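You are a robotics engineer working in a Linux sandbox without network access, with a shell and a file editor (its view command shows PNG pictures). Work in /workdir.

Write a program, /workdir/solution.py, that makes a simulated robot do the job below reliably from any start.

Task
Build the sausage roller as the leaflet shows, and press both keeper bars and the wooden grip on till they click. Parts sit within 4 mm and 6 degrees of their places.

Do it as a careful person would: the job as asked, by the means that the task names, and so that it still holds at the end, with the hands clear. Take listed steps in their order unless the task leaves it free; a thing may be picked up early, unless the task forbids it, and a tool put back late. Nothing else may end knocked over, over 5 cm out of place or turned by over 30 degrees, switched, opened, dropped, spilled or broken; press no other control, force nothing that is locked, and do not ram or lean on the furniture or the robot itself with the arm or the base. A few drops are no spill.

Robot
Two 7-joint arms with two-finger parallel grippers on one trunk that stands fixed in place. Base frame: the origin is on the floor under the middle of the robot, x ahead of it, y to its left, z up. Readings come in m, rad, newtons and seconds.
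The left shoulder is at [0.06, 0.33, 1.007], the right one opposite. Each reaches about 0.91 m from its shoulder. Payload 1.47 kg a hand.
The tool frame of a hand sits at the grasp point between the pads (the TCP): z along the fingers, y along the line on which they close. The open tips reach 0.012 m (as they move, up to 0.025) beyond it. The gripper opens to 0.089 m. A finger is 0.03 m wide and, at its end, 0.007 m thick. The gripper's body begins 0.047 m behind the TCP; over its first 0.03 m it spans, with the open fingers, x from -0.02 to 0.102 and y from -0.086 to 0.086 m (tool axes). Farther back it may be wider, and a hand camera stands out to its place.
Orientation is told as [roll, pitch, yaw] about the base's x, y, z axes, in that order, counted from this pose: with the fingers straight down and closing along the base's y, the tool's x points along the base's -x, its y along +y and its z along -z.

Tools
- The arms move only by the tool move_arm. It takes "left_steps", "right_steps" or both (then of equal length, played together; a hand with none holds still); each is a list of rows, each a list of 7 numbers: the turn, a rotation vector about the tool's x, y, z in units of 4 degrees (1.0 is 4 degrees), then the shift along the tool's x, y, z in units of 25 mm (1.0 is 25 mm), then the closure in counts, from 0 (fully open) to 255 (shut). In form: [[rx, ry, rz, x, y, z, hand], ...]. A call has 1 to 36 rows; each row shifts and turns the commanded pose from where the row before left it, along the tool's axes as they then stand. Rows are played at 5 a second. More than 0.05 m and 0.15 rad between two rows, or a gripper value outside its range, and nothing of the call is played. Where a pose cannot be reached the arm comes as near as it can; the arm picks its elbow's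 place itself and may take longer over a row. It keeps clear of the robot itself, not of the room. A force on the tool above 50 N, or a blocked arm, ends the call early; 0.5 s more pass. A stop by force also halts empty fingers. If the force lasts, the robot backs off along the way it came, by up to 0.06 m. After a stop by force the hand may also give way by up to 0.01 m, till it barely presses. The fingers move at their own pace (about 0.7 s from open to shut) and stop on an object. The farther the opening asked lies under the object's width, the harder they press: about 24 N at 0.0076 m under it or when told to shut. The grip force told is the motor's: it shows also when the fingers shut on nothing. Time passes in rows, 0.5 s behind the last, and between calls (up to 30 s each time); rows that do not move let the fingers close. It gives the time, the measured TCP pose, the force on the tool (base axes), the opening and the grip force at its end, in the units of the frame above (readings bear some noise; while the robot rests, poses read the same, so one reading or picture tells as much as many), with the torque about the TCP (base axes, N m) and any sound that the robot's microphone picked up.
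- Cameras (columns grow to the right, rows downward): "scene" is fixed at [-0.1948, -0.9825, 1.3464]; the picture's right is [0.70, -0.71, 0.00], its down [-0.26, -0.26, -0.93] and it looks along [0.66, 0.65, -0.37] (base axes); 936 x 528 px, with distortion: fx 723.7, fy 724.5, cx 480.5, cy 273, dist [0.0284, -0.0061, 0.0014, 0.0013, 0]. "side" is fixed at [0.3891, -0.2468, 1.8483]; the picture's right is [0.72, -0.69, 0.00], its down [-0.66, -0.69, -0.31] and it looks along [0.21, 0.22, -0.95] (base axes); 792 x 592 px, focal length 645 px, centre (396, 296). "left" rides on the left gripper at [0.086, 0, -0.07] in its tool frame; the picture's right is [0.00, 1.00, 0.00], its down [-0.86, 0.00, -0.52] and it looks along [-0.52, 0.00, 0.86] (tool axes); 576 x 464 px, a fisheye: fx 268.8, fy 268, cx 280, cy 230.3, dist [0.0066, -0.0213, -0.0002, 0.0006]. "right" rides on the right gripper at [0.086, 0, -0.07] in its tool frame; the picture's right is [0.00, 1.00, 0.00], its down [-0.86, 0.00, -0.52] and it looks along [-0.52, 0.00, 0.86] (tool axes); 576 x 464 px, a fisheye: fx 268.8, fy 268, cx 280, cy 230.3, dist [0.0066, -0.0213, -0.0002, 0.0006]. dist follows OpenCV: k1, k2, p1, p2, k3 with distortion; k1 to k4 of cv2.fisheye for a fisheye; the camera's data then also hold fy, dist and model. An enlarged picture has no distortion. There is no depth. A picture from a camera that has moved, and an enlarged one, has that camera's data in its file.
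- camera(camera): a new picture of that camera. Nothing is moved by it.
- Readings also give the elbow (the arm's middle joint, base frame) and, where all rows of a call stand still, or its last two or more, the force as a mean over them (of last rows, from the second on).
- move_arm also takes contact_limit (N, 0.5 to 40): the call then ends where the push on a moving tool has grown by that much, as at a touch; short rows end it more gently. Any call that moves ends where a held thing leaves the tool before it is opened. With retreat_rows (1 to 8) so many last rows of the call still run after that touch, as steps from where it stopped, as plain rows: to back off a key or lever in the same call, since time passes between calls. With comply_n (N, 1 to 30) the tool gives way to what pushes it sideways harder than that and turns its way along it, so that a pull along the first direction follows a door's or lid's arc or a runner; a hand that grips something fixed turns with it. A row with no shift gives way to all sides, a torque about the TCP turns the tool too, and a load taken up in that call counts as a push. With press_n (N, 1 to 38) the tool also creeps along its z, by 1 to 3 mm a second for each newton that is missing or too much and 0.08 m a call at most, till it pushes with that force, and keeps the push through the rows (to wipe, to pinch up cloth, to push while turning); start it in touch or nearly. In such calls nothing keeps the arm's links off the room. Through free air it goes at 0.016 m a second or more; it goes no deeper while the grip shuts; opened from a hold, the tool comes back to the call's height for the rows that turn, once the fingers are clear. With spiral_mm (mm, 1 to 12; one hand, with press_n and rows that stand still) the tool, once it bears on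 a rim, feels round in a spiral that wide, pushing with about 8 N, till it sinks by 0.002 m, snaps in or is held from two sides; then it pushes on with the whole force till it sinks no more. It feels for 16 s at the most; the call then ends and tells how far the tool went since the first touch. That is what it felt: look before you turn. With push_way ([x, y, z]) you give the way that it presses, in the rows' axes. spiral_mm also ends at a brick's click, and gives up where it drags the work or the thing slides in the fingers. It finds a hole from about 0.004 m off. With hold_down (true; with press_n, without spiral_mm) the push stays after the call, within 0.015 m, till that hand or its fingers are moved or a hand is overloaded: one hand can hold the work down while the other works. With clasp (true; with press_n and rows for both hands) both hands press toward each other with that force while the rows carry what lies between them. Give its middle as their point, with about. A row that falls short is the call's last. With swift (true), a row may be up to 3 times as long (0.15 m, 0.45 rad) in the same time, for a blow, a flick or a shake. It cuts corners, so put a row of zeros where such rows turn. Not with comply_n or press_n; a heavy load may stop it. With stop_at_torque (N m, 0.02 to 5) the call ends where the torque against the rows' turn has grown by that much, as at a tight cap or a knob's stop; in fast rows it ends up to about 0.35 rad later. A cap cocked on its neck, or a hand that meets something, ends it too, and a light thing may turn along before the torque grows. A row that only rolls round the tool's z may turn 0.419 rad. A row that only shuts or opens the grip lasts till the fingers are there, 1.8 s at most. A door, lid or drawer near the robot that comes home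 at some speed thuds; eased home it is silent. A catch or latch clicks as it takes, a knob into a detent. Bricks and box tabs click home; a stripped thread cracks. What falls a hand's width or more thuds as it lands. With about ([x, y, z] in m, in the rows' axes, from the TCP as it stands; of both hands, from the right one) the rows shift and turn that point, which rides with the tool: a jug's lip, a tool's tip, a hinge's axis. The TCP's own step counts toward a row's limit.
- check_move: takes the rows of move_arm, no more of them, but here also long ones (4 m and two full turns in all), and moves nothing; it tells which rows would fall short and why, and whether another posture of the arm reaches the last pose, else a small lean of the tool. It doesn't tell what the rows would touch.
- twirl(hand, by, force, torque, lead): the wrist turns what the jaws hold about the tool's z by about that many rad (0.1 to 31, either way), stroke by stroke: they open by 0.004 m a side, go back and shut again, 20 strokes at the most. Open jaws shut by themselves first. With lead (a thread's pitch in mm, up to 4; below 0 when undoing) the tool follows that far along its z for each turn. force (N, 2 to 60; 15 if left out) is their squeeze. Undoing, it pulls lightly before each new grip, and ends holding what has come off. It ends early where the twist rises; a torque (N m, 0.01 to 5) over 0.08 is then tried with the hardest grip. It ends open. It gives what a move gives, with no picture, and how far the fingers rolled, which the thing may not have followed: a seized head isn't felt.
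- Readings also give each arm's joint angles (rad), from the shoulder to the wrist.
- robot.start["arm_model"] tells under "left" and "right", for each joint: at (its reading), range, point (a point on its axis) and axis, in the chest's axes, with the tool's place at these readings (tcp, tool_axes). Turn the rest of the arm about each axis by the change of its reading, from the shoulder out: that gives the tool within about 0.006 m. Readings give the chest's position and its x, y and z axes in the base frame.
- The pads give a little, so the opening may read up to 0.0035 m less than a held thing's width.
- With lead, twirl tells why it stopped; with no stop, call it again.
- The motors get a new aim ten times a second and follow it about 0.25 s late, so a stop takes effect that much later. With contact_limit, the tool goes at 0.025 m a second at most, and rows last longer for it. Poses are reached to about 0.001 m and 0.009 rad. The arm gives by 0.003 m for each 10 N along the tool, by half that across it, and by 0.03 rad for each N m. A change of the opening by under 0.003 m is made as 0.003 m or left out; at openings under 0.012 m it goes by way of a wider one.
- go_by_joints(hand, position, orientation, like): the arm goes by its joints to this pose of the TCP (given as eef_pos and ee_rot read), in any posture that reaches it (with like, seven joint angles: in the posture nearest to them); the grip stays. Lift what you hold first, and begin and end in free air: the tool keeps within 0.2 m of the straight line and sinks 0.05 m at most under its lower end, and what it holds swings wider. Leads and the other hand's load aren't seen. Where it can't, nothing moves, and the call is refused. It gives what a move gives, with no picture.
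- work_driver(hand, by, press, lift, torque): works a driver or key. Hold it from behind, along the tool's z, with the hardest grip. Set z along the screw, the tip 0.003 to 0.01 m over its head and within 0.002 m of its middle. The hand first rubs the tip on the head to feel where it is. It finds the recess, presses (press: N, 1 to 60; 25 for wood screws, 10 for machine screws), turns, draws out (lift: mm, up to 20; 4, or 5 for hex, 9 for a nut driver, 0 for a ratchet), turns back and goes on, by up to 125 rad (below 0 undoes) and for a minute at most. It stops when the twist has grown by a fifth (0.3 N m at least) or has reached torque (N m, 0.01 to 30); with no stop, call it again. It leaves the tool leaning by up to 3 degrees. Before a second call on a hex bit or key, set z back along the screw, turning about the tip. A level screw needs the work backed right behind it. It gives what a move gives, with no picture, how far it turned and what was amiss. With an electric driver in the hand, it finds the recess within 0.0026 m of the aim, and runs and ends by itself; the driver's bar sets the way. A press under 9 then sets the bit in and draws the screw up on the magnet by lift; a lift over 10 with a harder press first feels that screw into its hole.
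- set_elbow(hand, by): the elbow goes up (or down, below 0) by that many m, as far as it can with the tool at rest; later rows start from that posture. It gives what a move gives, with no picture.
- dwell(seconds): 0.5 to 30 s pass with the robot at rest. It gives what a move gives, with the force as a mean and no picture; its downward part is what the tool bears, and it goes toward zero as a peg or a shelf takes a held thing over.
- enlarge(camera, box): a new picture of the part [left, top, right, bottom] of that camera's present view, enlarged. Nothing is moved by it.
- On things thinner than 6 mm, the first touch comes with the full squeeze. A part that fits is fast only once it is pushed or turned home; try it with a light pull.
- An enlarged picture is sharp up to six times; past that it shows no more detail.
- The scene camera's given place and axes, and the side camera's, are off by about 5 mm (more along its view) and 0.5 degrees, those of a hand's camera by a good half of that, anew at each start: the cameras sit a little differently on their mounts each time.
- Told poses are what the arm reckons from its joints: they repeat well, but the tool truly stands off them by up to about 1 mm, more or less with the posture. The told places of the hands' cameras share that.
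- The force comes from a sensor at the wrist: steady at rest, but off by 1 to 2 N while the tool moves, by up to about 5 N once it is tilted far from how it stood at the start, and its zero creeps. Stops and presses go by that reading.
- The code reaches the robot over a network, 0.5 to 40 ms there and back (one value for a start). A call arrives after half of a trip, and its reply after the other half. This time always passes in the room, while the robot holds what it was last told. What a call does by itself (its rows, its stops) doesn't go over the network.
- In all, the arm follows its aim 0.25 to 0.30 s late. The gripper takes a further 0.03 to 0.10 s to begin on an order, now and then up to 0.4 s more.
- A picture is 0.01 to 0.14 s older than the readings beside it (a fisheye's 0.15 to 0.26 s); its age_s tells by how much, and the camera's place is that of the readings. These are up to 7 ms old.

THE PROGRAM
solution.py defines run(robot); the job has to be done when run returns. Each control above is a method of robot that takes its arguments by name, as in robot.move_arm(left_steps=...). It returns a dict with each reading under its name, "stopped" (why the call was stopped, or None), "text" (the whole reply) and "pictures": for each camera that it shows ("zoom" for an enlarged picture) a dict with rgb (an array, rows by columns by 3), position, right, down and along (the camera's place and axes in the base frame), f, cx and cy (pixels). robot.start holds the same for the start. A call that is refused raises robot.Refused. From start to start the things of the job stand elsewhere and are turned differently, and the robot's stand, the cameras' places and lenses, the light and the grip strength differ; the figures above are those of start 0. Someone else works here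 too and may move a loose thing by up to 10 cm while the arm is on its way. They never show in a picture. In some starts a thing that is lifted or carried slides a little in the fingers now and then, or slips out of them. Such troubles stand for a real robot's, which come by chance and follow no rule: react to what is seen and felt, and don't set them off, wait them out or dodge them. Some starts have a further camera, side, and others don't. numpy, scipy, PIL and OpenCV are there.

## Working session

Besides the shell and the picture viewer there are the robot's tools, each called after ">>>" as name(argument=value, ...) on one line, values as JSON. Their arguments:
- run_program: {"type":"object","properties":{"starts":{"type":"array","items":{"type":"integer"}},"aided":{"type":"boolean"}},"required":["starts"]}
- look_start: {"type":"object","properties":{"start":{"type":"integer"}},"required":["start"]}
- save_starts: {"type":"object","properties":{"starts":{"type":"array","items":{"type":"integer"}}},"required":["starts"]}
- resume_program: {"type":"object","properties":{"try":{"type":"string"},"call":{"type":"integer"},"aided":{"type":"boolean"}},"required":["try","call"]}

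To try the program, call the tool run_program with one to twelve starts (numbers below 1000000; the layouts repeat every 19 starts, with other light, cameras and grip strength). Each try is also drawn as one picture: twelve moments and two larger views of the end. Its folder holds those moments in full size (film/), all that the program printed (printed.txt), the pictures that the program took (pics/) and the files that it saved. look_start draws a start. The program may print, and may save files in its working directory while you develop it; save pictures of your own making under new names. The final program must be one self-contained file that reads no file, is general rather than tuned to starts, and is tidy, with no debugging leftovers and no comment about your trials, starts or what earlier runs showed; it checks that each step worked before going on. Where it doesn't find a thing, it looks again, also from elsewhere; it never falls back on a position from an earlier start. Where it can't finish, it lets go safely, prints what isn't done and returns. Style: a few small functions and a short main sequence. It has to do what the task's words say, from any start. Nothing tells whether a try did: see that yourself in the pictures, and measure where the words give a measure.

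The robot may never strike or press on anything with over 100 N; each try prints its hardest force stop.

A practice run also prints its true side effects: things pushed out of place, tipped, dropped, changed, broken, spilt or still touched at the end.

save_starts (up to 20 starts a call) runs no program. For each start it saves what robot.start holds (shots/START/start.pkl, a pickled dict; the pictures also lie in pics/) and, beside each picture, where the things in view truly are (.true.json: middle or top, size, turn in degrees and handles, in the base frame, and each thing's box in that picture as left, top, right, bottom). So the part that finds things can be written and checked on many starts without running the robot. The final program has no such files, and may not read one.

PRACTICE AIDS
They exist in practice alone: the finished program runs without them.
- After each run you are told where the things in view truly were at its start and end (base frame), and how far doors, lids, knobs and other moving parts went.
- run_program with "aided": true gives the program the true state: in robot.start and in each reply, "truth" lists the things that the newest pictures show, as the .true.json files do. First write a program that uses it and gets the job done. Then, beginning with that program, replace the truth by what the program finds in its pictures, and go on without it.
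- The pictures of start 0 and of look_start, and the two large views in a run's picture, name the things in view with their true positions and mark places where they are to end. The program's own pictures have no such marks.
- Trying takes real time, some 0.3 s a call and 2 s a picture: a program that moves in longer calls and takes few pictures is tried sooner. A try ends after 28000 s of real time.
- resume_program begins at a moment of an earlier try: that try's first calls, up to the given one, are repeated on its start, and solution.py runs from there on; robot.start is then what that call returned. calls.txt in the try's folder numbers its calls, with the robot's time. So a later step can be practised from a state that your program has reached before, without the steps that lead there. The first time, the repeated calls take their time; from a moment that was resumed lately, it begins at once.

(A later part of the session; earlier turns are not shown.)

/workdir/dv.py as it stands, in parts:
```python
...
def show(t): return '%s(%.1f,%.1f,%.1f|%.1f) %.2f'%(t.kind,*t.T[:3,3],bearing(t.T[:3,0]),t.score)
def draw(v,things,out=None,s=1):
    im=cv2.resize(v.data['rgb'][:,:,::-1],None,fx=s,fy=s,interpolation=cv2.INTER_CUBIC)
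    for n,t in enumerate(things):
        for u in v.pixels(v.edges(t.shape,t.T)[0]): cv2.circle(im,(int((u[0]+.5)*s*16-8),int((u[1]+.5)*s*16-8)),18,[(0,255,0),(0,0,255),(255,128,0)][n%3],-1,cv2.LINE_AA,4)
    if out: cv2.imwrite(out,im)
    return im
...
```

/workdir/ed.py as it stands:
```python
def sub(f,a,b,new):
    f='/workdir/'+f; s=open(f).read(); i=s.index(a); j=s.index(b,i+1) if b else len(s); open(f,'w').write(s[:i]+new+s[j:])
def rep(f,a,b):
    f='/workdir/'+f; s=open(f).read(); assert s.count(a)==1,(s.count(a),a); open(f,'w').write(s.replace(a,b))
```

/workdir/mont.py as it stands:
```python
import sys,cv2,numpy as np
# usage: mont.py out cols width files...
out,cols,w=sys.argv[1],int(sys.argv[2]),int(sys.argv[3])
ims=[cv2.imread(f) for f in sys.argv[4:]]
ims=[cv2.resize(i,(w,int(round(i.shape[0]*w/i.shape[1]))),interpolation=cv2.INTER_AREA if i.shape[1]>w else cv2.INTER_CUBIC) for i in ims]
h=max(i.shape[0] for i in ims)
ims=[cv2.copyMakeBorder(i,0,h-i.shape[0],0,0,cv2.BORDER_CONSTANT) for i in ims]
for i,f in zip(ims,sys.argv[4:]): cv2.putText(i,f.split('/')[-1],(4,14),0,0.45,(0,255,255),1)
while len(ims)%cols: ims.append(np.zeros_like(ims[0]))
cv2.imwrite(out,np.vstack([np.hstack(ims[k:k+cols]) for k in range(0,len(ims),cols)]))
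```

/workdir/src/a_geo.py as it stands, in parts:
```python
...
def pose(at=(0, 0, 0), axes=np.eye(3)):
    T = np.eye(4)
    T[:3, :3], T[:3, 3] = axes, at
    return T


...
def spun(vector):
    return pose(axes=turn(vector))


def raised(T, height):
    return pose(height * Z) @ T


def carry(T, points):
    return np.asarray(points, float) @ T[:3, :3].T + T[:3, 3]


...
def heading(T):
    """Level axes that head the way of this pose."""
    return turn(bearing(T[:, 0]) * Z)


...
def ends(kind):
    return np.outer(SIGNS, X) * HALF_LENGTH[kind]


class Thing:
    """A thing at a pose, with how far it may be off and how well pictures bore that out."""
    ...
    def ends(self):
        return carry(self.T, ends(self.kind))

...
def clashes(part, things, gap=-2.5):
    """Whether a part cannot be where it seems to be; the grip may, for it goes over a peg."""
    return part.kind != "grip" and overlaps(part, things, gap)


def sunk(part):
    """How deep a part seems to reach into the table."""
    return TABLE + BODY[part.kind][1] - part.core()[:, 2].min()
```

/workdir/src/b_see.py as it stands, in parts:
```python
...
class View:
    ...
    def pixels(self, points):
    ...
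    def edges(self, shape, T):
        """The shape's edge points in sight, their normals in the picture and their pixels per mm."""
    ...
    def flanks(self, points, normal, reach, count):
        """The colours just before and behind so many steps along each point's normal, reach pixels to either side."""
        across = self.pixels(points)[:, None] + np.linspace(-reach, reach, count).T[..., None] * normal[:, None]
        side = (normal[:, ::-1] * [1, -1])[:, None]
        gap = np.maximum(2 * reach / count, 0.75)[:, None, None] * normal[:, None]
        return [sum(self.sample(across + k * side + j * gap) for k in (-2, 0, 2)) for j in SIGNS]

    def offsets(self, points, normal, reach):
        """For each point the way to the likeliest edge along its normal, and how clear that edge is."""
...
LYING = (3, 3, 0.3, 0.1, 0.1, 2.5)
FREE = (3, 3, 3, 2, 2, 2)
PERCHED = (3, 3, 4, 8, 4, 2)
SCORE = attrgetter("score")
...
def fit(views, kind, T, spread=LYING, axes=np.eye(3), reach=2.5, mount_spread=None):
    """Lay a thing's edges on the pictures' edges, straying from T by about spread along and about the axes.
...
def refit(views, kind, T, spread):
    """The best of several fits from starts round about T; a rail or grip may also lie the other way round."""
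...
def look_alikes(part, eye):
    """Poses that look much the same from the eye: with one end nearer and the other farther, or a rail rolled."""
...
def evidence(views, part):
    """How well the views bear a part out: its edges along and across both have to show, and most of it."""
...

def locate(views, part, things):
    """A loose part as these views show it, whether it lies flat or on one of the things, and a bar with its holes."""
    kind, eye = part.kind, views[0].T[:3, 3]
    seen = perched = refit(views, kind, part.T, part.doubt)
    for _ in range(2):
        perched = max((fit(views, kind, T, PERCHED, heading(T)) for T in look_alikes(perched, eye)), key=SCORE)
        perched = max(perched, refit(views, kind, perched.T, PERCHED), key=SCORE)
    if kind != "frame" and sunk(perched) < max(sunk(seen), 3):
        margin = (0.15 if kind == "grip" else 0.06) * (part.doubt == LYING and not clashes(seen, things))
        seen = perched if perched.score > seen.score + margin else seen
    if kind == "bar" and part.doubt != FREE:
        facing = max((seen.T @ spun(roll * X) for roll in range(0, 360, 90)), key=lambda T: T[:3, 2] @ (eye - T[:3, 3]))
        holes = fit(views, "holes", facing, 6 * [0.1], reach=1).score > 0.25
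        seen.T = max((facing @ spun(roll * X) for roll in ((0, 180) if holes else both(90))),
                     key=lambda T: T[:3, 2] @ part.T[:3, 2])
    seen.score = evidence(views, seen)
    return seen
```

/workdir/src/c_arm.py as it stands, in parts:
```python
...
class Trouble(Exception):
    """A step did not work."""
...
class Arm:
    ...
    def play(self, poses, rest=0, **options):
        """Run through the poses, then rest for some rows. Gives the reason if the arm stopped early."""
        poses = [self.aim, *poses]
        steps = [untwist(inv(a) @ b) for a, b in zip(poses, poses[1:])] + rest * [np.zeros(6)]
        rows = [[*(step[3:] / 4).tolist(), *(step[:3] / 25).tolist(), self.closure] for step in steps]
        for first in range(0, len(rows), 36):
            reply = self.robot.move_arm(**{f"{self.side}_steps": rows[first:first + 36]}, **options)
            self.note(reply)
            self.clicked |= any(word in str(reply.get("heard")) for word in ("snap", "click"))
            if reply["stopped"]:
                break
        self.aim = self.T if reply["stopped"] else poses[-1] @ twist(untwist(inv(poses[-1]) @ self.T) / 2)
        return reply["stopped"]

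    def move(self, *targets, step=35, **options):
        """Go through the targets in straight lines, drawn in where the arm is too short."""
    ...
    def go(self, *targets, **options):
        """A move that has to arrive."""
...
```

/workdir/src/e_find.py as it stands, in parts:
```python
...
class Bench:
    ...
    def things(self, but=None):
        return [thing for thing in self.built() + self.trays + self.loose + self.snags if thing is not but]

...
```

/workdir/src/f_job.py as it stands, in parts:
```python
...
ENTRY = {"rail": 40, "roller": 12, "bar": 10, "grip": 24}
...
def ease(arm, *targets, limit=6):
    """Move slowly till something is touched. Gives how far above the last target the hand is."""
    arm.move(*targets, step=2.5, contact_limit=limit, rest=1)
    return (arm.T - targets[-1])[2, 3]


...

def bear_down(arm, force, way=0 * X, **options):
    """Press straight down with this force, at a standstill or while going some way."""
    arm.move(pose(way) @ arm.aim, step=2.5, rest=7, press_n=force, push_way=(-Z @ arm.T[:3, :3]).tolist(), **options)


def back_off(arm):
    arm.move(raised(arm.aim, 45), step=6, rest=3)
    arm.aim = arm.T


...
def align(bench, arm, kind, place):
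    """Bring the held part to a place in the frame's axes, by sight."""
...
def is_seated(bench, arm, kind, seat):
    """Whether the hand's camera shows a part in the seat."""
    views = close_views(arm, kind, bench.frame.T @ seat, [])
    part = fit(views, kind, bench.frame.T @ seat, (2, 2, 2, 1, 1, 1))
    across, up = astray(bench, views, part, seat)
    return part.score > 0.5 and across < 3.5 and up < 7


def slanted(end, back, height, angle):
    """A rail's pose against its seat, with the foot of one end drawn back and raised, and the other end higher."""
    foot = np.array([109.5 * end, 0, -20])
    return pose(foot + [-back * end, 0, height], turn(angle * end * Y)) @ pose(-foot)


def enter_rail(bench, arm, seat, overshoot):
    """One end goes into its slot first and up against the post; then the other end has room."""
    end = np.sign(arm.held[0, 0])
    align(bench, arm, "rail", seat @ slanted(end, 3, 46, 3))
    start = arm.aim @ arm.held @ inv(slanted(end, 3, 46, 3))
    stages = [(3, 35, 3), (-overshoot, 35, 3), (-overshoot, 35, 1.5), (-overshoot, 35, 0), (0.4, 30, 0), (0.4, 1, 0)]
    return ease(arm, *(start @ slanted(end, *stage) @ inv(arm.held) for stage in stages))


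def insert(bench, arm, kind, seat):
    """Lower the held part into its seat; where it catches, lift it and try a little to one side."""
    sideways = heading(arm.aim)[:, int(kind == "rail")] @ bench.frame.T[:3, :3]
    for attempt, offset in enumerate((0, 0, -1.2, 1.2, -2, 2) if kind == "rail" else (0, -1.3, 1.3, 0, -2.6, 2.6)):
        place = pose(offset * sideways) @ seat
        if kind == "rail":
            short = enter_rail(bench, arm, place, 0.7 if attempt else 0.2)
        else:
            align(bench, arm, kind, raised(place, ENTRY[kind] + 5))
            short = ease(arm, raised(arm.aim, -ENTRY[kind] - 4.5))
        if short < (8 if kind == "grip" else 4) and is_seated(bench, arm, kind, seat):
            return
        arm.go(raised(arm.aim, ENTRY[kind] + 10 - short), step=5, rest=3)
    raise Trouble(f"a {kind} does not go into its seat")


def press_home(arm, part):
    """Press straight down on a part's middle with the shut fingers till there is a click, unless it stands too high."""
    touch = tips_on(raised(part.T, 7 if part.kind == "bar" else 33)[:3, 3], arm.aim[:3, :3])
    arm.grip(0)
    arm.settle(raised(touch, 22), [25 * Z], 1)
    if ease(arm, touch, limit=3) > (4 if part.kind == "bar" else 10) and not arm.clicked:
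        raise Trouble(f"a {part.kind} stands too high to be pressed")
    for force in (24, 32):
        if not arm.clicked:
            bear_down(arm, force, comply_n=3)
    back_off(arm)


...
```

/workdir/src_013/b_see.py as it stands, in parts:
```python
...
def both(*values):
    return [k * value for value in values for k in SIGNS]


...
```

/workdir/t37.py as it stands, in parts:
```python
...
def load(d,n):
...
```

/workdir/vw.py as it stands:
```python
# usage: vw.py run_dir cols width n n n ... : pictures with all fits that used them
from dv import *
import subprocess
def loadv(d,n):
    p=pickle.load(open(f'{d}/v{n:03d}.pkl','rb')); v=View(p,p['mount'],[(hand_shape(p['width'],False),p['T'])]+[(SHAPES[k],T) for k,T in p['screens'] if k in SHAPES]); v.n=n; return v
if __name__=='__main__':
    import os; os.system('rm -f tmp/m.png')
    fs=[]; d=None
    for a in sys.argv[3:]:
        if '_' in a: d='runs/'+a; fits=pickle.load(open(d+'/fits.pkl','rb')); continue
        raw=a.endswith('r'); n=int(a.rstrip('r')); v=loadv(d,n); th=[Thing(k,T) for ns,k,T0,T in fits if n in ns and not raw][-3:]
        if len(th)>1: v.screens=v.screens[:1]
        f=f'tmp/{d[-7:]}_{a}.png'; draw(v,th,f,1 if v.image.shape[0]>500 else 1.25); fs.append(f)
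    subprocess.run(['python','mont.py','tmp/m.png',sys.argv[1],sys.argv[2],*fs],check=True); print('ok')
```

```bash
cd /workdir && export OMP_NUM_THREADS=1; cp -r src src_024; cat > p.py <<'E'
from ed import *
sub('src/b_see.py','def locate(views, part, things):',None,'''def face_up(views, bar, before):
    """A bar with its ends told from the rims of its holes, and turned so that the holes are where they show."""
    slid = [fit(views, "bar", bar.T @ pose(along * X), 6 * [0.3], reach=1.5).T for along in range(-12, 13, 3)]
    T = max([bar.T, *slid], key=lambda T: evidence(views, Thing("bar", T)))
    facing = max((T @ spun(roll * X) for roll in range(0, 360, 90)), key=lambda T: T[:3, 2] @ (views[0].T - T)[:3, 3])
    holes = fit(views, "holes", facing, 6 * [0.1], reach=1).score > 0.25
    return max((facing @ spun(roll * X) for roll in ((0, 180) if holes else both(90))),
               key=lambda T: T[:3, 2] @ before[:3, 2])


def locate(views, part, things):
    """A loose part as these views show it, whether it lies flat or on one of the things."""
    kind, eye = part.kind, views[0].T[:3, 3]
    seen = perched = refit(views, kind, part.T, part.doubt)
    for _ in range(2):
        perched = max((fit(views, kind, T, PERCHED, heading(T)) for T in look_alikes(perched, eye)), key=SCORE)
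        perched = max(perched, refit(views, kind, perched.T, PERCHED), key=SCORE)
    if kind != "frame" and sunk(perched) < max(sunk(seen), 3):
        margin = (0.15 if kind == "grip" else 0.06) * (part.doubt != PERCHED and not clashes(seen, things))
        seen = perched if perched.score > seen.score + margin else seen
    if kind == "bar" and part.doubt != FREE:
        seen.T = face_up(views, seen, part.T)
    seen.score = evidence(views, seen)
    return seen


''')
E
python p.py; cat > t51.py <<'E'
# bar locate, offline, against truth
from vw import *
import re,os
bad=0;N=0;E=[]
for d in sorted(sum((glob.glob('runs/%s*'%a) for a in sys.argv[1:]),[])):
    if not os.path.exists(d+'/fits.pkl'): continue
    fits=pickle.load(open(d+'/fits.pkl','rb'))
    for l in open(d+'/log.txt'):
        m=re.match(r'    locate (\[.*?\]) bar ',l)
        if not m: continue
        ns=eval(m[1]); f=[x for x in fits if x[0]==ns and x[1]=='bar']
        if not f or not all(os.path.exists('%s/v%03d.pkl'%(d,n)) for n in ns): continue
        _,_,T0,T1=f[-1]; vs=[loadv(d,n) for n in ns]
        ts=[t for t in vs[0].data['truth'] or [] if 'keeper' in t['name']]
        if not ts: continue
        t=min(ts,key=lambda t:norm(np.array(t['centre'])*1000-T0[:3,3])); c=np.array(t['centre'])*1000
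        if norm(c-T0[:3,3])>30: continue
        doubt=FREE if T0[2,3]>830 else LYING if abs(T0[2,0])<0.01 and (T0[2,3]<753 or abs(T0[2,3]-791)<2) else PERCHED
        t0=time.time(); s=locate(vs,Thing('bar',T0,doubt),[]); dt=time.time()-t0
        side=lambda T:abs(T[2,2])<0.7
        ts_=45<t['tilt']<135; e0,e1=((T[:3,3]-c)@heading(T0) for T in(T1,s.T)); N+=1; E.append([norm(e0),norm(e1)])
        if max(norm(e0),norm(e1))>3.5 or doubt!=FREE and (side(s.T)!=ts_ or side(T1)!=ts_):
            print(d[5:],ns[0],len(ns),'F' if doubt==FREE else 'L' if doubt==LYING else 'P','t%d'%t['tilt'],'old',e0.round(1),int(side(T1)),'new',e1.round(1),int(side(s.T)),'%.2f'%s.score,'%.1fs'%dt,flush=True)
E=np.array(E); print(N,'>3.5:',(E>3.5).sum(0),'median',np.median(E,0))
E
timeout 560 python t51.py 024 021
```

```text
021_start16 317 3 L t0 old [ 0.   0.5 -0.3] 0 new [-9.2  0.5 -0.9] 1 0.77 4.3s
021_start16 412 3 L t90 old [-2.   0.5 -0.9] 1 new [-5.2  0.5 -1.3] 1 0.87 4.4s
021_start16 466 3 L t180 old [-7.4 -1.  -3.4] 0 new [-2.7 -1.3 -1.4] 0 0.84 4.2s
021_start16 478 3 F t135 old [-10.4  -4.3   4.3] 0 new [-0.9 -0.3  0.5] 0 0.85 3.4s
021_start2 336 3 L t90 old [-5.3  1.  -1.9] 1 new [-8.2  1.  -2.1] 1 0.88 4.3s
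021_start2 392 3 L t180 old [-6.6 -0.4  7.2] 0 new [-7.4 -0.4  6.7] 0 0.88 4.3s
021_start2 421 3 L t90 old [ 0.2 -0.  -5.2] 1 new [-0.2 -0.  -5.2] 1 0.91 4.0s
021_start32 38 1 L t0 old [ 0.5  0.4 -0.3] 0 new [ 0.1 -0.6 10.1] 0 0.98 1.3s
021_start32 103 1 L t0 old [-0.6 -0.9 11.5] 0 new [-0.  -1.1 10.6] 0 0.98 1.2s
021_start32 132 1 L t0 old [ 0.5  0.1 -0.5] 0 new [-0.  -0.8  9.5] 0 0.98 1.3s
021_start32 162 1 L t0 old [-0.1 -0.9  8.3] 0 new [ 0.2 -1.   9.4] 0 0.98 1.2s
021_start32 197 1 L t0 old [ 0.  -0.6  7.4] 0 new [ 0.3 -0.5 10. ] 0 0.98 1.2s
021_start32 240 1 L t0 old [-0.4 -0.9 10.1] 0 new [-0.  -0.9 10.7] 0 0.98 1.2s
021_start32 653 1 L t180 old [ 1.1 -1.4 -3.1] 0 new [-2.5 -1.9 -5. ] 0 0.87 1.6s
021_start32 657 3 P t180 old [ 4.1 -0.  -1.7] 0 new [ 4.1 -0.  -1.7] 0 0.90 4.2s
021_start32 725 3 L t178 old [ 7.1  0.3 -0.9] 0 new [ 7.6  0.3 -0.8] 0 0.87 3.9s
024_start48 322 3 F t0 old [-17.1   0.3 -10.7] 0 new [-0.8  0.8 -3.3] 0 0.90 3.1s
024_start48 451 1 P t0 old [-6.6 -5.1  8.1] 0 new [-6.6 -5.   8.1] 0 0.98 1.4s
024_start48 461 1 P t0 old [-0.9 -1.2  3.8] 1 new [-0.9 -1.2  3.8] 1 0.88 1.8s
024_start48 462 1 P t0 old [-10.3  -2.   16.2] 1 new [-10.3  -2.   16.2] 1 0.89 1.8s
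024_start48 568 1 L t0 old [-9.9 -1.5 -0.4] 1 new [-9.9 -1.5 -0.5] 1 0.86 1.7s
024_start48 681 1 L t0 old [ 0.7 -1.4  0.2] 0 new [ 9.5 -1.4 -0.1] 1 0.73 1.7s
024_start48 694 3 P t2 old [25.4 -7.4 19.9] 0 new [31.4 -7.6 19.8] 0 0.74 4.1s
024_start48 834 1 L t0 old [ 2.1 -4.8 18.4] 0 new [ 2.2 -4.8 18.4] 0 0.88 1.5s
024_start48 853 1 P t0 old [ 4.  -0.8 -4.4] 0 new [ 4.  -0.8 -4.5] 0 0.87 1.8s
024_start48 855 3 P t0 old [ 9.5 -1.   5.3] 1 new [-2.6 -0.5  4.8] 0 0.72 4.1s
024_start48 859 3 P t0 old [10.6 -0.3 -4.6] 1 new [-1.2 -0.3 -5.1] 0 0.89 3.7s
024_start48 863 3 P t0 old [ 1.  -0.3 -8.9] 0 new [ 1.  -0.3 -8.9] 0 0.95 3.5s
024_start48 891 1 L t0 old [-5.2 -5.3 14.8] 1 new [-5.2 -5.3 14.8] 1 0.86 1.6s
024_start48 951 3 L t0 old [-0.9 -1.2 -3.5] 0 new [-0.1 -1.   0.1] 0 0.91 3.7s
024_start49 42 1 L t0 old [-4.2  2.1 14.4] 0 new [-4.2  2.1 14.4] 0 0.94 1.2s
024_start49 253 1 L t0 old [-1.5  0.6  5.5] 0 new [-1.5  0.6  5.5] 0 0.97 1.5s
024_start58 252 1 L t0 old [-9.9 -1.1 -0.1] 1 new [-0.2 -1.2  0. ] 0 0.89 1.6s
024_start58 300 3 L t0 old [-3.8 -0.4  0.3] 1 new [ 1.2 -0.4  0.4] 0 0.83 4.2s
024_start58 497 3 L t90 old [-2.1  0.4 -4.2] 1 new [-2.1  0.4 -4.1] 1 0.89 4.3s
024_start58 592 3 L t90 old [-1.6  0.3 -4.4] 1 new [-1.6  0.3 -4.3] 1 0.91 4.7s
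024_start58 605 3 F t45 old [ 1.4 -3.  -2.1] 0 new [ 1.1 -0.3  0.8] 0 0.86 2.7s
170 >3.5: [32 30] median [1.34 1.27]
```

```bash
cd /workdir && export OMP_NUM_THREADS=1; cat > t52.py <<'E'
# show bar locate: RUN_startK n ...: green = lying fit, red = result; crops at both ends
from vw import *
import re
out=[]
for a in sys.argv[1:]:
    if '_' in a: d='runs/'+a; fits=pickle.load(open(d+'/fits.pkl','rb')); continue
    ns,_,T0,T1=[x for x in fits if x[0][0]==int(a) and x[1]=='bar'][-1]; vs=[loadv(d,n) for n in ns]
    t=min((t for t in vs[0].data['truth'] if 'keeper' in t['name']),key=lambda t:norm(np.array(t['centre'])*1000-T0[:3,3])); c=np.array(t['centre'])*1000
    Tt=pose(c,heading(T0)); tr=fit(vs,'bar',Tt,(0.5,1,0.3,0.1,0.1,1),heading(T0)); s=locate(vs,Thing('bar',T0,LYING),[])
    print(a,'true %.2f ev %.2f'%(tr.score,evidence(vs,tr)),((tr.T[:3,3]-c)@heading(T0)).round(1),'found ev %.2f'%s.score,((s.T[:3,3]-c)@heading(T0)).round(1))
    row=[]
    for k,e in enumerate(tr.ends()):
        v=vs[0] if len(vs)==1 else min(vs[1:],key=lambda v:norm(v.pixels(e)-288)); S=4 if len(vs)==1 else 1
        im=draw(v,[tr,s],s=S); u=(v.pixels(e)*S).astype(int); im=cv2.copyMakeBorder(im,600,600,600,600,0); row.append(im[u[1]+450:u[1]+750,u[0]+450:u[0]+750].copy())
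    im=np.vstack(row); cv2.putText(im,a,(5,15),0,.6,(0,255,255),1); out.append(im)
cv2.imwrite('tmp/m.png',np.hstack(out))
E
python t52.py 021_start32 38 024_start49 42 024_start48 568 681 891 021_start16 317
```

```text
38 true 0.86 ev 0.93 [ 0.7  0.3 -0. ] found ev 0.98 [ 0.1 -0.6  9.8]
42 true 0.83 ev 0.90 [ 1.2  0.6 -0. ] found ev 0.96 [-2.   1.5  7.1]
568 true 0.77 ev 0.72 [-0.2 -1.5  0.1] found ev 0.86 [-9.9 -1.5 -0.5]
681 true 0.74 ev 0.68 [ 0.2 -1.4  0.2] found ev 0.73 [ 9.5 -1.4 -0.1]
891 true 0.69 ev 0.78 [-0.1 -1.7  0.1] found ev 0.87 [-6.  -4.4  9.9]
317 true 0.80 ev 0.73 [ 0.1  0.5 -0. ] found ev 0.77 [-9.2  0.5 -0.9]
```

View /workdir/tmp/m.png

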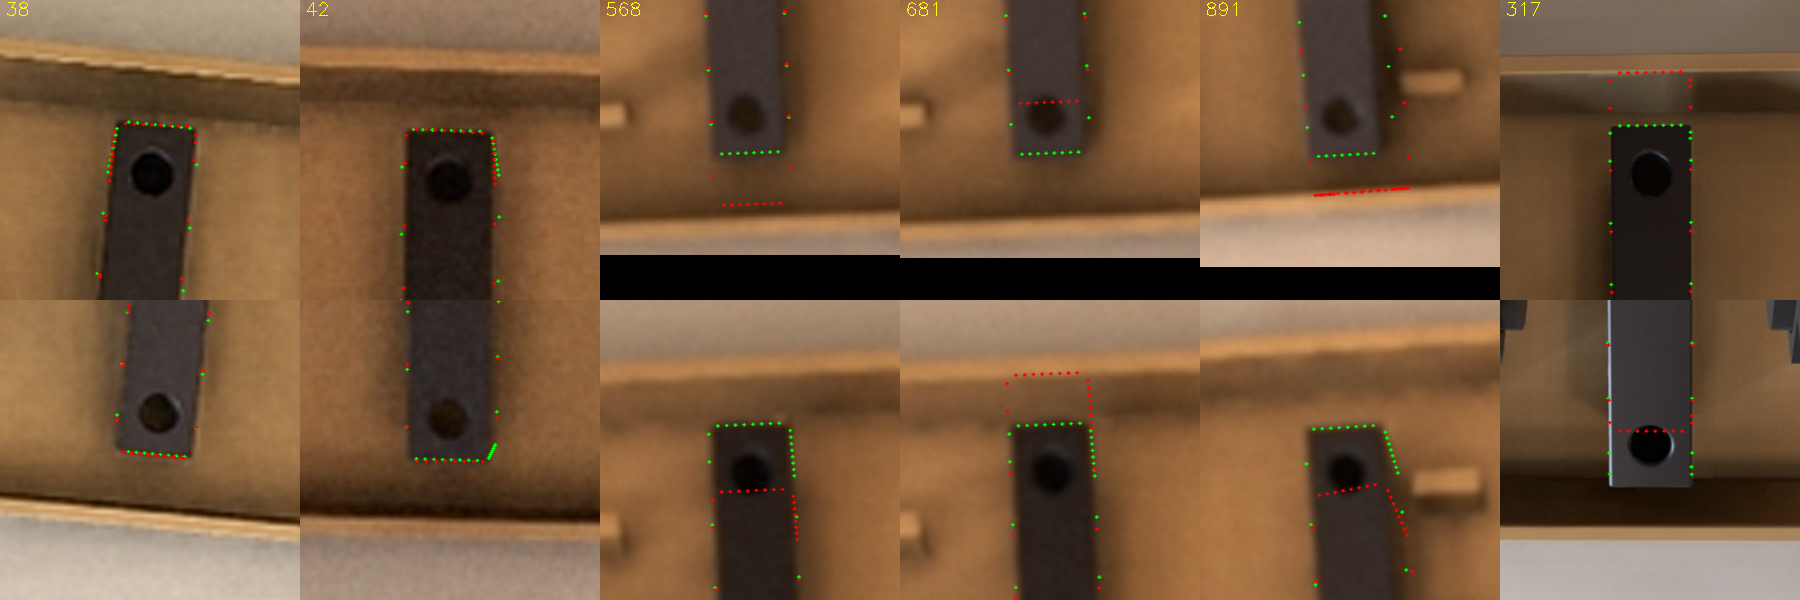

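```bash
cd /workdir && export OMP_NUM_THREADS=1; cat > t53.py <<'E'
# cache of bar locate cases: lying fit, perched fit, truth
from vw import *
import re,os
C=[]
for d in sorted(sum((glob.glob('runs/%s*'%a) for a in sys.argv[1:]),[])):
    if not os.path.exists(d+'/fits.pkl'): continue
    fits=pickle.load(open(d+'/fits.pkl','rb')); states=sorted(int(f.split('state')[1][:-4]) for f in glob.glob(d+'/state*.pkl'))
    for l in open(d+'/log.txt'):
        m=re.match(r'    locate (\[.*?\]) bar ',l)
        if not m: continue
        ns=eval(m[1]); f=[x for x in fits if x[0]==ns and x[1]=='bar']
        if not f or not all(os.path.exists('%s/v%03d.pkl'%(d,n)) for n in ns): continue
        _,_,T0,T1=f[-1]; vs=[loadv(d,n) for n in ns]
        ts=[t for t in vs[0].data['truth'] or [] if 'keeper' in t['name']]
        if not ts: continue
        t=min(ts,key=lambda t:norm(np.array(t['centre'])*1000-T0[:3,3])); c=np.array(t['centre'])*1000
        if norm(c-T0[:3,3])>45 or T0[2,3]>830: continue
        doubt=LYING if abs(T0[2,0])<0.01 and (T0[2,3]<753 or abs(T0[2,3]-791)<2) else PERCHED
        s=pickle.load(open('%s/state%03d.pkl'%(d,max(n for n in states if n<=ns[0])),'rb'))
        th=[Thing(k,T) for k,T in s['trays']]+[Thing('frame',s['frame'])]+[Thing(SEATS[i][0],s['frame']@SEATS[i][1]) for i in s['filled']]
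        eye=vs[0].T[:3,3]; seen=perched=refit(vs,'bar',T0,doubt)
        for _ in range(2):
            perched = max((fit(vs,'bar', T, PERCHED, heading(T)) for T in look_alikes(perched, eye)), key=SCORE)
            perched = max(perched, refit(vs,'bar', perched.T, PERCHED), key=SCORE)
        C.append(dict(d=d,ns=ns,T0=T0,t=t,c=c,doubt=doubt,seen=(seen.T,seen.score,evidence(vs,seen)),perched=(perched.T,perched.score,evidence(vs,perched)),clash=clashes(seen,th),sunk=(sunk(seen),sunk(perched))))
    pickle.dump(C,open('tmp/barcases.pkl','wb'))
print(len(C))
E
timeout 1500 python t53.py 024 021 020 019
```

```text
156
```

```bash
cd /workdir && export OMP_NUM_THREADS=1; cat > t54.py <<'E'
from vw import *
C=pickle.load(open('tmp/barcases.pkl','rb'))
print('lying prior, no clash: perched gain; truth flat?')
for c in C:
    t=c['t']; flat=t['foot_top_z'][1]-t['foot_top_z'][0]<0.016 and abs(c['c'][2]-c['T0'][2,3])<3
    g=c['perched'][1]-c['seen'][1]
    if c['doubt']==LYING and (g>0.06 or not flat) and c['sunk'][1]<max(c['sunk'][0],3): print(c['d'][5:],c['ns'][0],len(c['ns']),'flat' if flat else 'NOT',int(c['clash']),'gain %.2f ev %.2f %.2f'%(g,c['seen'][2],c['perched'][2]),'dz %.0f %.0f'%(c['seen'][0][2,3]-c['c'][2],c['perched'][0][2,3]-c['c'][2]))
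U=[];S=[]
for c in C:
    vs=[loadv(c['d'],n) for n in c['ns']]; T=c['seen'][0]; eye=vs[0].T[:3,3]
    if norm(T[:3,3]-c['c'])>16: continue
    facing=max((T@spun(r*X) for r in range(0,360,90)),key=lambda T:T[:3,2]@(eye-T[:3,3]))
    al=np.arange(-12,12.1,1.5); sc=np.array([fit(vs,'holes',facing@pose(a*X),6*[0.1],reach=1).score for a in al])
    true=((c['c']-facing[:3,3])@facing[:3,0]); up=not 45<c['t']['tilt']<135
    (U if up else S).append((round(sc.max(),2),round(al[sc.argmax()]-true,1),round(sc[8],2),c['d'][5:].replace('start',''),c['ns'][0],len(c['ns'])))
print('up',len(U)); print(*sorted(U)[:14],sep='\n'); print('along err',np.percentile([abs(u[1]) for u in U],[50,90,100]),[u for u in U if abs(u[1])>3]); print('side',len(S)); print(*sorted(S)[-8:],sep='\n')
E
python t54.py
```

```text
lying prior, no clash: perched gain; truth flat?
021_start2 336 3 NOT 0 gain 0.08 ev 0.86 0.88 dz -5 -2
021_start2 392 3 flat 0 gain 0.08 ev 0.85 0.88 dz -1 7
021_start2 421 3 NOT 0 gain 0.06 ev 0.91 0.92 dz -5 -3
021_start25 530 3 NOT 0 gain 0.18 ev 0.70 0.92 dz -5 -3
021_start32 38 1 flat 0 gain 0.08 ev 0.94 0.98 dz -0 10
021_start32 103 1 flat 0 gain 0.07 ev 0.95 0.98 dz 0 11
021_start32 132 1 flat 0 gain 0.08 ev 0.94 0.98 dz 0 10
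021_start32 162 1 flat 0 gain 0.07 ev 0.95 0.98 dz 0 9
021_start32 197 1 flat 0 gain 0.06 ev 0.95 0.98 dz 0 10
021_start32 240 1 flat 0 gain 0.07 ev 0.94 0.98 dz -0 11
021_start32 653 1 NOT 1 gain 0.05 ev 0.87 0.98 dz -5 -2
021_start32 725 3 NOT 1 gain 0.18 ev 0.71 0.87 dz -5 -1
024_start48 677 1 NOT 0 gain 0.09 ev 0.85 0.98 dz -5 -0
024_start48 718 1 NOT 0 gain 0.09 ev 0.85 0.97 dz -4 0
024_start48 834 1 flat 0 gain 0.13 ev 0.79 0.87 dz 0 18
024_start48 891 1 flat 0 gain 0.11 ev 0.78 0.86 dz 0 15
024_start49 42 1 flat 0 gain 0.07 ev 0.91 0.94 dz 0 14
024_start49 253 1 flat 0 gain 0.07 ev 0.92 0.97 dz 0 5
024_start58 497 3 NOT 0 gain 0.05 ev 0.88 0.92 dz -4 -1
024_start58 592 3 NOT 0 gain 0.05 ev 0.91 0.94 dz -4 -2
up 137
(np.float64(0.36), np.float64(9.0), np.float64(0.22), '024_48', 461, 1)
(np.float64(0.4), np.float64(-2.4), np.float64(0.12), '024_48', 855, 3)
(np.float64(0.46), np.float64(1.0), np.float64(0.37), '024_48', 853, 1)
(np.float64(0.5), np.float64(-0.2), np.float64(0.5), '024_48', 891, 1)
(np.float64(0.52), np.float64(-0.6), np.float64(0.52), '024_48', 443, 1)
(np.float64(0.53), np.float64(-0.4), np.float64(0.53), '021_25', 285, 1)
(np.float64(0.53), np.float64(-0.1), np.float64(0.53), '024_48', 890, 1)
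(np.float64(0.54), np.float64(-0.2), np.float64(0.12), '024_48', 859, 3)
(np.float64(0.55), np.float64(-1.4), np.float64(0.55), '024_48', 464, 3)
(np.float64(0.57), np.float64(-1.5), np.float64(0.57), '024_48', 570, 3)
(np.float64(0.57), np.float64(-0.9), np.float64(0.17), '024_48', 568, 1)
(np.float64(0.57), np.float64(-0.3), np.float64(0.53), '021_32', 725, 3)
(np.float64(0.58), np.float64(-3.4), np.float64(0.58), '024_48', 724, 3)
(np.float64(0.58), np.float64(-1.5), np.float64(0.57), '024_48', 833, 1)
along err [0.8 2.2 9. ] [(np.float64(0.66), np.float64(4.2), np.float64(0.66), '021_32', 657, 3), (np.float64(0.36), np.float64(9.0), np.float64(0.22), '024_48', 461, 1), (np.float64(0.75), np.float64(-3.3), np.float64(0.73), '024_48', 564, 1), (np.float64(0.58), np.float64(-3.4), np.float64(0.58), '024_48', 724, 3)]
side 13
(np.float64(0.1), np.float64(5.1), np.float64(0.03), '021_16', 386, 3)
(np.float64(0.11), np.float64(-7.3), np.float64(0.03), '024_58', 484, 3)
(np.float64(0.12), np.float64(-7.6), np.float64(0.02), '024_58', 592, 3)
(np.float64(0.12), np.float64(7.4), np.float64(0.06), '021_32', 755, 1)
(np.float64(0.13), np.float64(-2.4), np.float64(0.13), '021_16', 494, 3)
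(np.float64(0.14), np.float64(-10.2), np.float64(0.03), '021_16', 410, 1)
(np.float64(0.19), np.float64(-9.7), np.float64(0.02), '024_58', 414, 1)
(np.float64(0.35), np.float64(11.9), np.float64(0.06), '021_32', 757, 3)
```

```bash
cd /workdir && export OMP_NUM_THREADS=1; cat > p.py <<'E'
from ed import *
sub('src/b_see.py','def face_up(views, bar, before):','def locate(','''def by_holes(views, T, before):
    """A bar's pose put right by its holes: they tell its top from its sides, and its ends from other edges."""
    T = max((T @ spun(roll * X) for roll in range(0, 360, 90)), key=lambda T: T[:3, 2] @ (views[0].T - T)[:3, 3])
    holes = max((fit(views, "holes", T @ pose(along * X), 6 * [0.1], reach=1) for along in np.arange(-12, 13, 1.5)),
                key=SCORE)
    if holes.score > 0.38:
        T = fit(views, "bar", holes.T, (1, 0.3, 0.1, 0.1, 0.1, 0.3), T[:3, :3]).T
    rolls = (0, 180) if holes.score > 0.38 else both(90)
    return max((T @ spun(roll * X) for roll in rolls), key=lambda T: T[:3, 2] @ before[:3, 2])


''')
rep('src/b_see.py','''(0.15 if kind == "grip" else 0.06)''','''(0.15 if kind in ("bar", "grip") else 0.06)''')
rep('src/b_see.py','face_up(views, seen, part.T)','by_holes(views, seen.T, part.T)')
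E
python p.py; timeout 570 python t51.py 024 021
```

```text
021_start16 466 3 L t180 old [-7.4 -1.  -3.4] 0 new [-2.7 -1.3 -1.4] 0 0.83 4.5s
021_start16 478 3 F t135 old [-10.4  -4.3   4.3] 0 new [-0.9 -0.3  0.5] 0 0.85 3.2s
021_start2 336 3 L t90 old [-5.3  1.  -1.9] 1 new [-1.   0.8 -5.2] 1 0.86 4.4s
021_start2 392 3 L t180 old [-6.6 -0.4  7.2] 0 new [-2.3 -0.3 -1.2] 0 0.85 4.5s
021_start2 421 3 L t90 old [ 0.2 -0.  -5.2] 1 new [-0.2 -0.  -5.2] 1 0.91 4.5s
021_start32 103 1 L t0 old [-0.6 -0.9 11.5] 0 new [ 0.9 -0.1  0.1] 0 0.95 1.3s
021_start32 162 1 L t0 old [-0.1 -0.9  8.3] 0 new [ 1.  -0.1  0.2] 0 0.95 1.3s
021_start32 197 1 L t0 old [ 0.  -0.6  7.4] 0 new [1.2 0.1 0.2] 0 0.95 1.3s
021_start32 240 1 L t0 old [-0.4 -0.9 10.1] 0 new [ 0.8  0.1 -0. ] 0 0.94 1.3s
021_start32 653 1 L t180 old [ 1.1 -1.4 -3.1] 0 new [-2.4 -1.9 -5. ] 0 0.87 1.8s
021_start32 657 3 P t180 old [ 4.1 -0.  -1.7] 0 new [ 4.1 -0.  -1.7] 0 0.90 4.8s
021_start32 725 3 L t178 old [ 7.1  0.3 -0.9] 0 new [ 7.3  0.3 -0.8] 0 0.87 4.4s
024_start48 322 3 F t0 old [-17.1   0.3 -10.7] 0 new [-0.8  0.8 -3.3] 0 0.90 3.4s
024_start48 451 1 P t0 old [-6.6 -5.1  8.1] 0 new [-7.2 -5.1  8.1] 0 0.96 1.6s
024_start48 461 1 P t0 old [-0.9 -1.2  3.8] 1 new [-0.9 -1.2  3.8] 1 0.88 2.0s
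024_start48 462 1 P t0 old [-10.3  -2.   16.2] 1 new [ 0.5 -2.  14.9] 0 0.79 1.9s
024_start48 568 1 L t0 old [-9.9 -1.5 -0.4] 1 new [ 0.4 -1.5 -0.5] 0 0.65 1.9s
024_start48 677 1 L t2 old [-1.6 -0.8 -0.4] 0 new [-3.3 -2.3 -4.5] 0 0.84 1.8s
024_start48 694 3 P t2 old [25.4 -7.4 19.9] 0 new [14.9 -7.  19.9] 0 0.29 4.5s
024_start48 718 1 L t2 old [-1.6 -0.5  0.2] 0 new [-3.5 -2.2 -4.5] 0 0.84 1.7s
024_start48 834 1 L t0 old [ 2.1 -4.8 18.4] 0 new [ 0.1 -1.   0.5] 0 0.79 1.8s
024_start48 853 1 P t0 old [ 4.  -0.8 -4.4] 0 new [ 3.8 -0.8 -4.4] 0 0.85 2.0s
024_start48 855 3 P t0 old [ 9.5 -1.   5.3] 1 new [-2.7 -0.5  5.1] 0 0.65 5.3s
024_start48 859 3 P t0 old [10.6 -0.3 -4.6] 1 new [-0.5 -0.3 -5.2] 0 0.89 4.6s
024_start48 863 3 P t0 old [ 1.  -0.3 -8.9] 0 new [ 1.  -0.3 -8.9] 0 0.95 4.0s
024_start48 891 1 L t0 old [-5.2 -5.3 14.8] 1 new [-0.2 -1.7  0.2] 0 0.79 1.8s
024_start48 951 3 L t0 old [-0.9 -1.2 -3.5] 0 new [-0.1 -1.   0.1] 0 0.90 4.2s
024_start49 42 1 L t0 old [-4.2  2.1 14.4] 0 new [1.4 0.6 0. ] 0 0.91 1.3s
024_start49 253 1 L t0 old [-1.5  0.6  5.5] 0 new [ 1.3 -0.   0.2] 0 0.92 1.7s
024_start58 252 1 L t0 old [-9.9 -1.1 -0.1] 1 new [ 0.4 -1.2 -0.1] 0 0.91 1.7s
024_start58 300 3 L t0 old [-3.8 -0.4  0.3] 1 new [ 0.9 -0.4  0.4] 0 0.83 5.1s
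024_start58 497 3 L t90 old [-2.1  0.4 -4.2] 1 new [-2.1  0.4 -4.2] 1 0.88 5.4s
024_start58 592 3 L t90 old [-1.6  0.3 -4.4] 1 new [-1.6  0.3 -4.4] 1 0.91 4.9s
024_start58 605 3 F t45 old [ 1.4 -3.  -2.1] 0 new [ 1.1 -0.3  0.8] 0 0.86 2.7s
170 >3.5: [32 17] median [1.34 1.14]
```

```bash
cd /workdir && export OMP_NUM_THREADS=1; cat > t55.py <<'E'
from vw import *
out=[]
for a in sys.argv[1:]:
    if '_' in a: d='runs/'+a; fits=pickle.load(open(d+'/fits.pkl','rb')); continue
    ns,_,T0,T1=[x for x in fits if x[0][0]==int(a) and x[1]=='bar'][-1]; vs=[loadv(d,n) for n in ns]
    s=locate(vs,Thing('bar',T0,LYING),[]); v=vs[0]; p,nr,sc=v.edges(s.shape,s.T); off,cl=v.offsets(p,nr,np.maximum(0.7*sc,2))
    b,h=v.flanks(p,nr,np.maximum(0.7*sc,2),25); con=norm((h-b)/b.mean(1,keepdims=True),axis=2).max(1)
    q=carry(inv(s.T),p); print(a,'%.2f'%s.score,'scale %.1f'%sc.mean())
    for name,m in (('y+',(abs(q[:,0])<125.3)&(q[:,1]>0)),('y-',(abs(q[:,0])<125.3)&(q[:,1]<0)),('x+',q[:,0]>125.3),('x-',q[:,0]<-125.3)):
        print('  ',name,m.sum(),'clear %.2f off %.1f |off| %.1f contrast %.2f'%(cl[m].mean(),off[m].mean(),abs(off[m]).mean(),np.median(con[m])))
E
python t55.py 024_start48 568 834 891 024_start49 42
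```

```text
568 0.65 scale 1.4
   y+ 25 clear 0.96 off -0.1 |off| 0.2 contrast 0.46
   y- 25 clear 0.76 off 0.0 |off| 0.6 contrast 0.20
   x+ 17 clear 0.96 off 0.0 |off| 0.3 contrast 0.41
   x- 8 clear 0.00 off -1.4 |off| 1.9 contrast 0.14
834 0.79 scale 1.3
   y+ 25 clear 0.98 off -0.0 |off| 0.2 contrast 0.36
   y- 25 clear 0.29 off -1.4 |off| 1.4 contrast 0.24
   x+ 16 clear 0.96 off 0.0 |off| 0.3 contrast 0.40
   x- 8 clear 0.96 off 0.2 |off| 0.2 contrast 0.12
891 0.79 scale 1.3
   y+ 25 clear 0.97 off 0.0 |off| 0.2 contrast 0.34
   y- 25 clear 0.29 off -1.4 |off| 1.4 contrast 0.22
   x+ 16 clear 0.94 off 0.1 |off| 0.3 contrast 0.40
   x- 8 clear 0.95 off 0.3 |off| 0.3 contrast 0.12
42 0.91 scale 1.5
   y+ 25 clear 0.79 off -0.5 |off| 0.5 contrast 0.33
   y- 25 clear 0.91 off 0.4 |off| 0.4 contrast 0.35
   x+ 16 clear 0.99 off -0.1 |off| 0.1 contrast 0.27
   x- 16 clear 0.89 off 0.3 |off| 0.4 contrast 0.55
```

```bash
cd /workdir && export OMP_NUM_THREADS=1; cat > p.py <<'E'
from ed import *
rep('src/b_see.py','''    if kind == "bar" and part.doubt != FREE:
        seen.T = by_holes(views, seen.T, part.T)
    seen.score = evidence(views, seen)
''','''    seen.score = evidence(views, seen)
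    if kind == "bar" and part.doubt != FREE:
        seen.T = by_holes(views, seen.T, part.T)
        seen.score = max(seen.score, evidence(views, seen))
''')
rep('src/c_arm.py','''        rows = [[*(step[3:] / 4).tolist(), *(step[:3] / 25).tolist(), self.closure] for step in steps]''',
'''        rows = [np.r_[step[3:] / 4, step[:3] / 25, self.closure].round(6).tolist() for step in steps]''')
sub('src/f_job.py','def bear_down(','def back_off(','''def bear_down(arm, force, way=0 * X, **options):
    """Press straight down with this force, at a standstill or while going some way. Gives the reason of a stop."""
    down = (-Z @ arm.T[:3, :3]).tolist()
    return arm.move(pose(way) @ arm.aim, step=2.5, rest=7, press_n=force, push_way=down, **options)


''')
rep('src/f_job.py','across < 3.5 and up < 7','across < (7 if kind == "bar" else 3.5) and up < 7')
sub('src/f_job.py','def insert(','def press_home(','''def lower(bench, arm, kind, seat):
    """Go straight down; a bar that lands on top of its pegs feels round till it sinks. Whether the part went in."""
    align(bench, arm, kind, raised(seat, ENTRY[kind] + 5))
    short = ease(arm, raised(arm.aim, -ENTRY[kind] - 4.5))
    if kind == "bar" and short > 3:
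        return "bears again" in str(bear_down(arm, 10, spiral_mm=8))
    return short < (8 if kind == "grip" else 4)


def insert(bench, arm, kind, seat):
    """Put the held part into its seat; where it catches, lift it and try a little to one side."""
    sideways = heading(arm.aim)[:, int(kind == "rail")] @ bench.frame.T[:3, :3]
    for attempt, offset in enumerate((0, 0, *both(1.2, 2.2))):
        place = pose(offset * sideways) @ seat
        went_in = enter_rail(bench, arm, place, attempt) if kind == "rail" else lower(bench, arm, kind, place)
        if went_in and is_seated(bench, arm, kind, seat):
            return
        height = (arm.T @ arm.held - bench.frame.T @ seat)[2, 3]
        arm.go(raised(arm.aim, ENTRY[kind] + 11 - height), step=5, rest=3)
    raise Trouble(f"a {kind} does not go into its seat")


''')
sub('src/f_job.py','def enter_rail(','def lower(','''def enter_rail(bench, arm, seat, again):
    """One end goes into its slot first and up against the post; then the other has room. Whether the rail went in."""
    end, past = np.sign(arm.held[0, 0]), 0.7 if again else 0.2
    align(bench, arm, "rail", seat @ slanted(end, 3, 46, 3))
    start = arm.aim @ arm.held @ inv(slanted(end, 3, 46, 3))
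    stages = [(3, 35, 3), (-past, 35, 3), (-past, 35, 1.5), (-past, 35, 0), (0.4, 30, 0), (0.4, 1, 0)]
    return ease(arm, *(start @ slanted(end, *stage) @ inv(arm.held) for stage in stages)) < 4


''')
E
python p.py; awk 'length>120' src/*.py; ./build.sh dev
```

```text
1580 solution.py
```

>>> run_program(starts=[67], aided=true)

```text
start 67: the program ran to its end; ended at 1361 s after 777 calls; force stops 0; side effects: none; picture: runs/026_start67/film.png
truly, at the start (base frame, m): sausage roller frame middle [0.685, -0.057, 0.767], turned 172.0 degrees; notched side rail middle [0.688, 0.367, 0.764], turned 3.0 degrees; notched side rail middle [0.69, 0.322, 0.764], turned 3.0 degrees; steel roller middle [0.621, -0.357, 0.755], turned -88.0 degrees; steel roller middle [0.673, -0.355, 0.755], turned -88.0 degrees; steel roller middle [0.725, -0.354, 0.755], turned -88.0 degrees; steel roller middle [0.777, -0.352, 0.755], turned -88.0 degrees; steel roller middle [0.829, -0.35, 0.755], turned -88.0 degrees; black keeper bar middle [0.692, 0.277, 0.751], turned -87.0 degrees; black keeper bar middle [0.694, 0.232, 0.751], turned -87.0 degrees; wooden roller grip middle [0.696, 0.184, 0.777], turned -87.0 degrees
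truly, at the end (base frame, m): sausage roller frame middle [0.665, -0.038, 0.767], turned 177.0 degrees; notched side rail middle [0.773, -0.044, 0.765], turned -93.0 degrees; notched side rail middle [0.609, -0.036, 0.765], turned -93.0 degrees; steel roller middle [0.693, 0.04, 0.776], turned -3.0 degrees; steel roller middle [0.693, 0.0, 0.776], turned -3.0 degrees; steel roller middle [0.692, -0.04, 0.776], turned -3.0 degrees; steel roller middle [0.691, -0.08, 0.776], turned -3.0 degrees; steel roller middle [0.688, -0.119, 0.776], turned -3.0 degrees; black keeper bar middle [0.773, -0.043, 0.792], turned 177.0 degrees; black keeper bar middle [0.609, -0.036, 0.792], turned 177.0 degrees; wooden roller grip middle [0.561, -0.034, 0.779], turned -106.0 degrees; roller rail tray middle [0.692, 0.274, 0.751], turned -87.0 degrees; roller tray middle [0.722, -0.353, 0.747], turned -88.0 degrees; camp grill knob middle [0.72, 0.375, 0.603], turned -90.0 degrees; camp grill knob middle [0.72, 0.311, 0.603], turned -90.0 degrees; small grease cup middle [0.72, 0.188, 0.607], turned -90.0 degrees
Looking again: a bar does not go into its seat
Looking again: a bar stands too high to be pressed
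Looking again: a bar stands too high to be pressed
Looking again: the left arm did not arrive (stopped in row 4 (left hand): the held thing left the tool; the commanded pose is now the measured one)
The sausage roller is built.
calls 777 cpu 645
```

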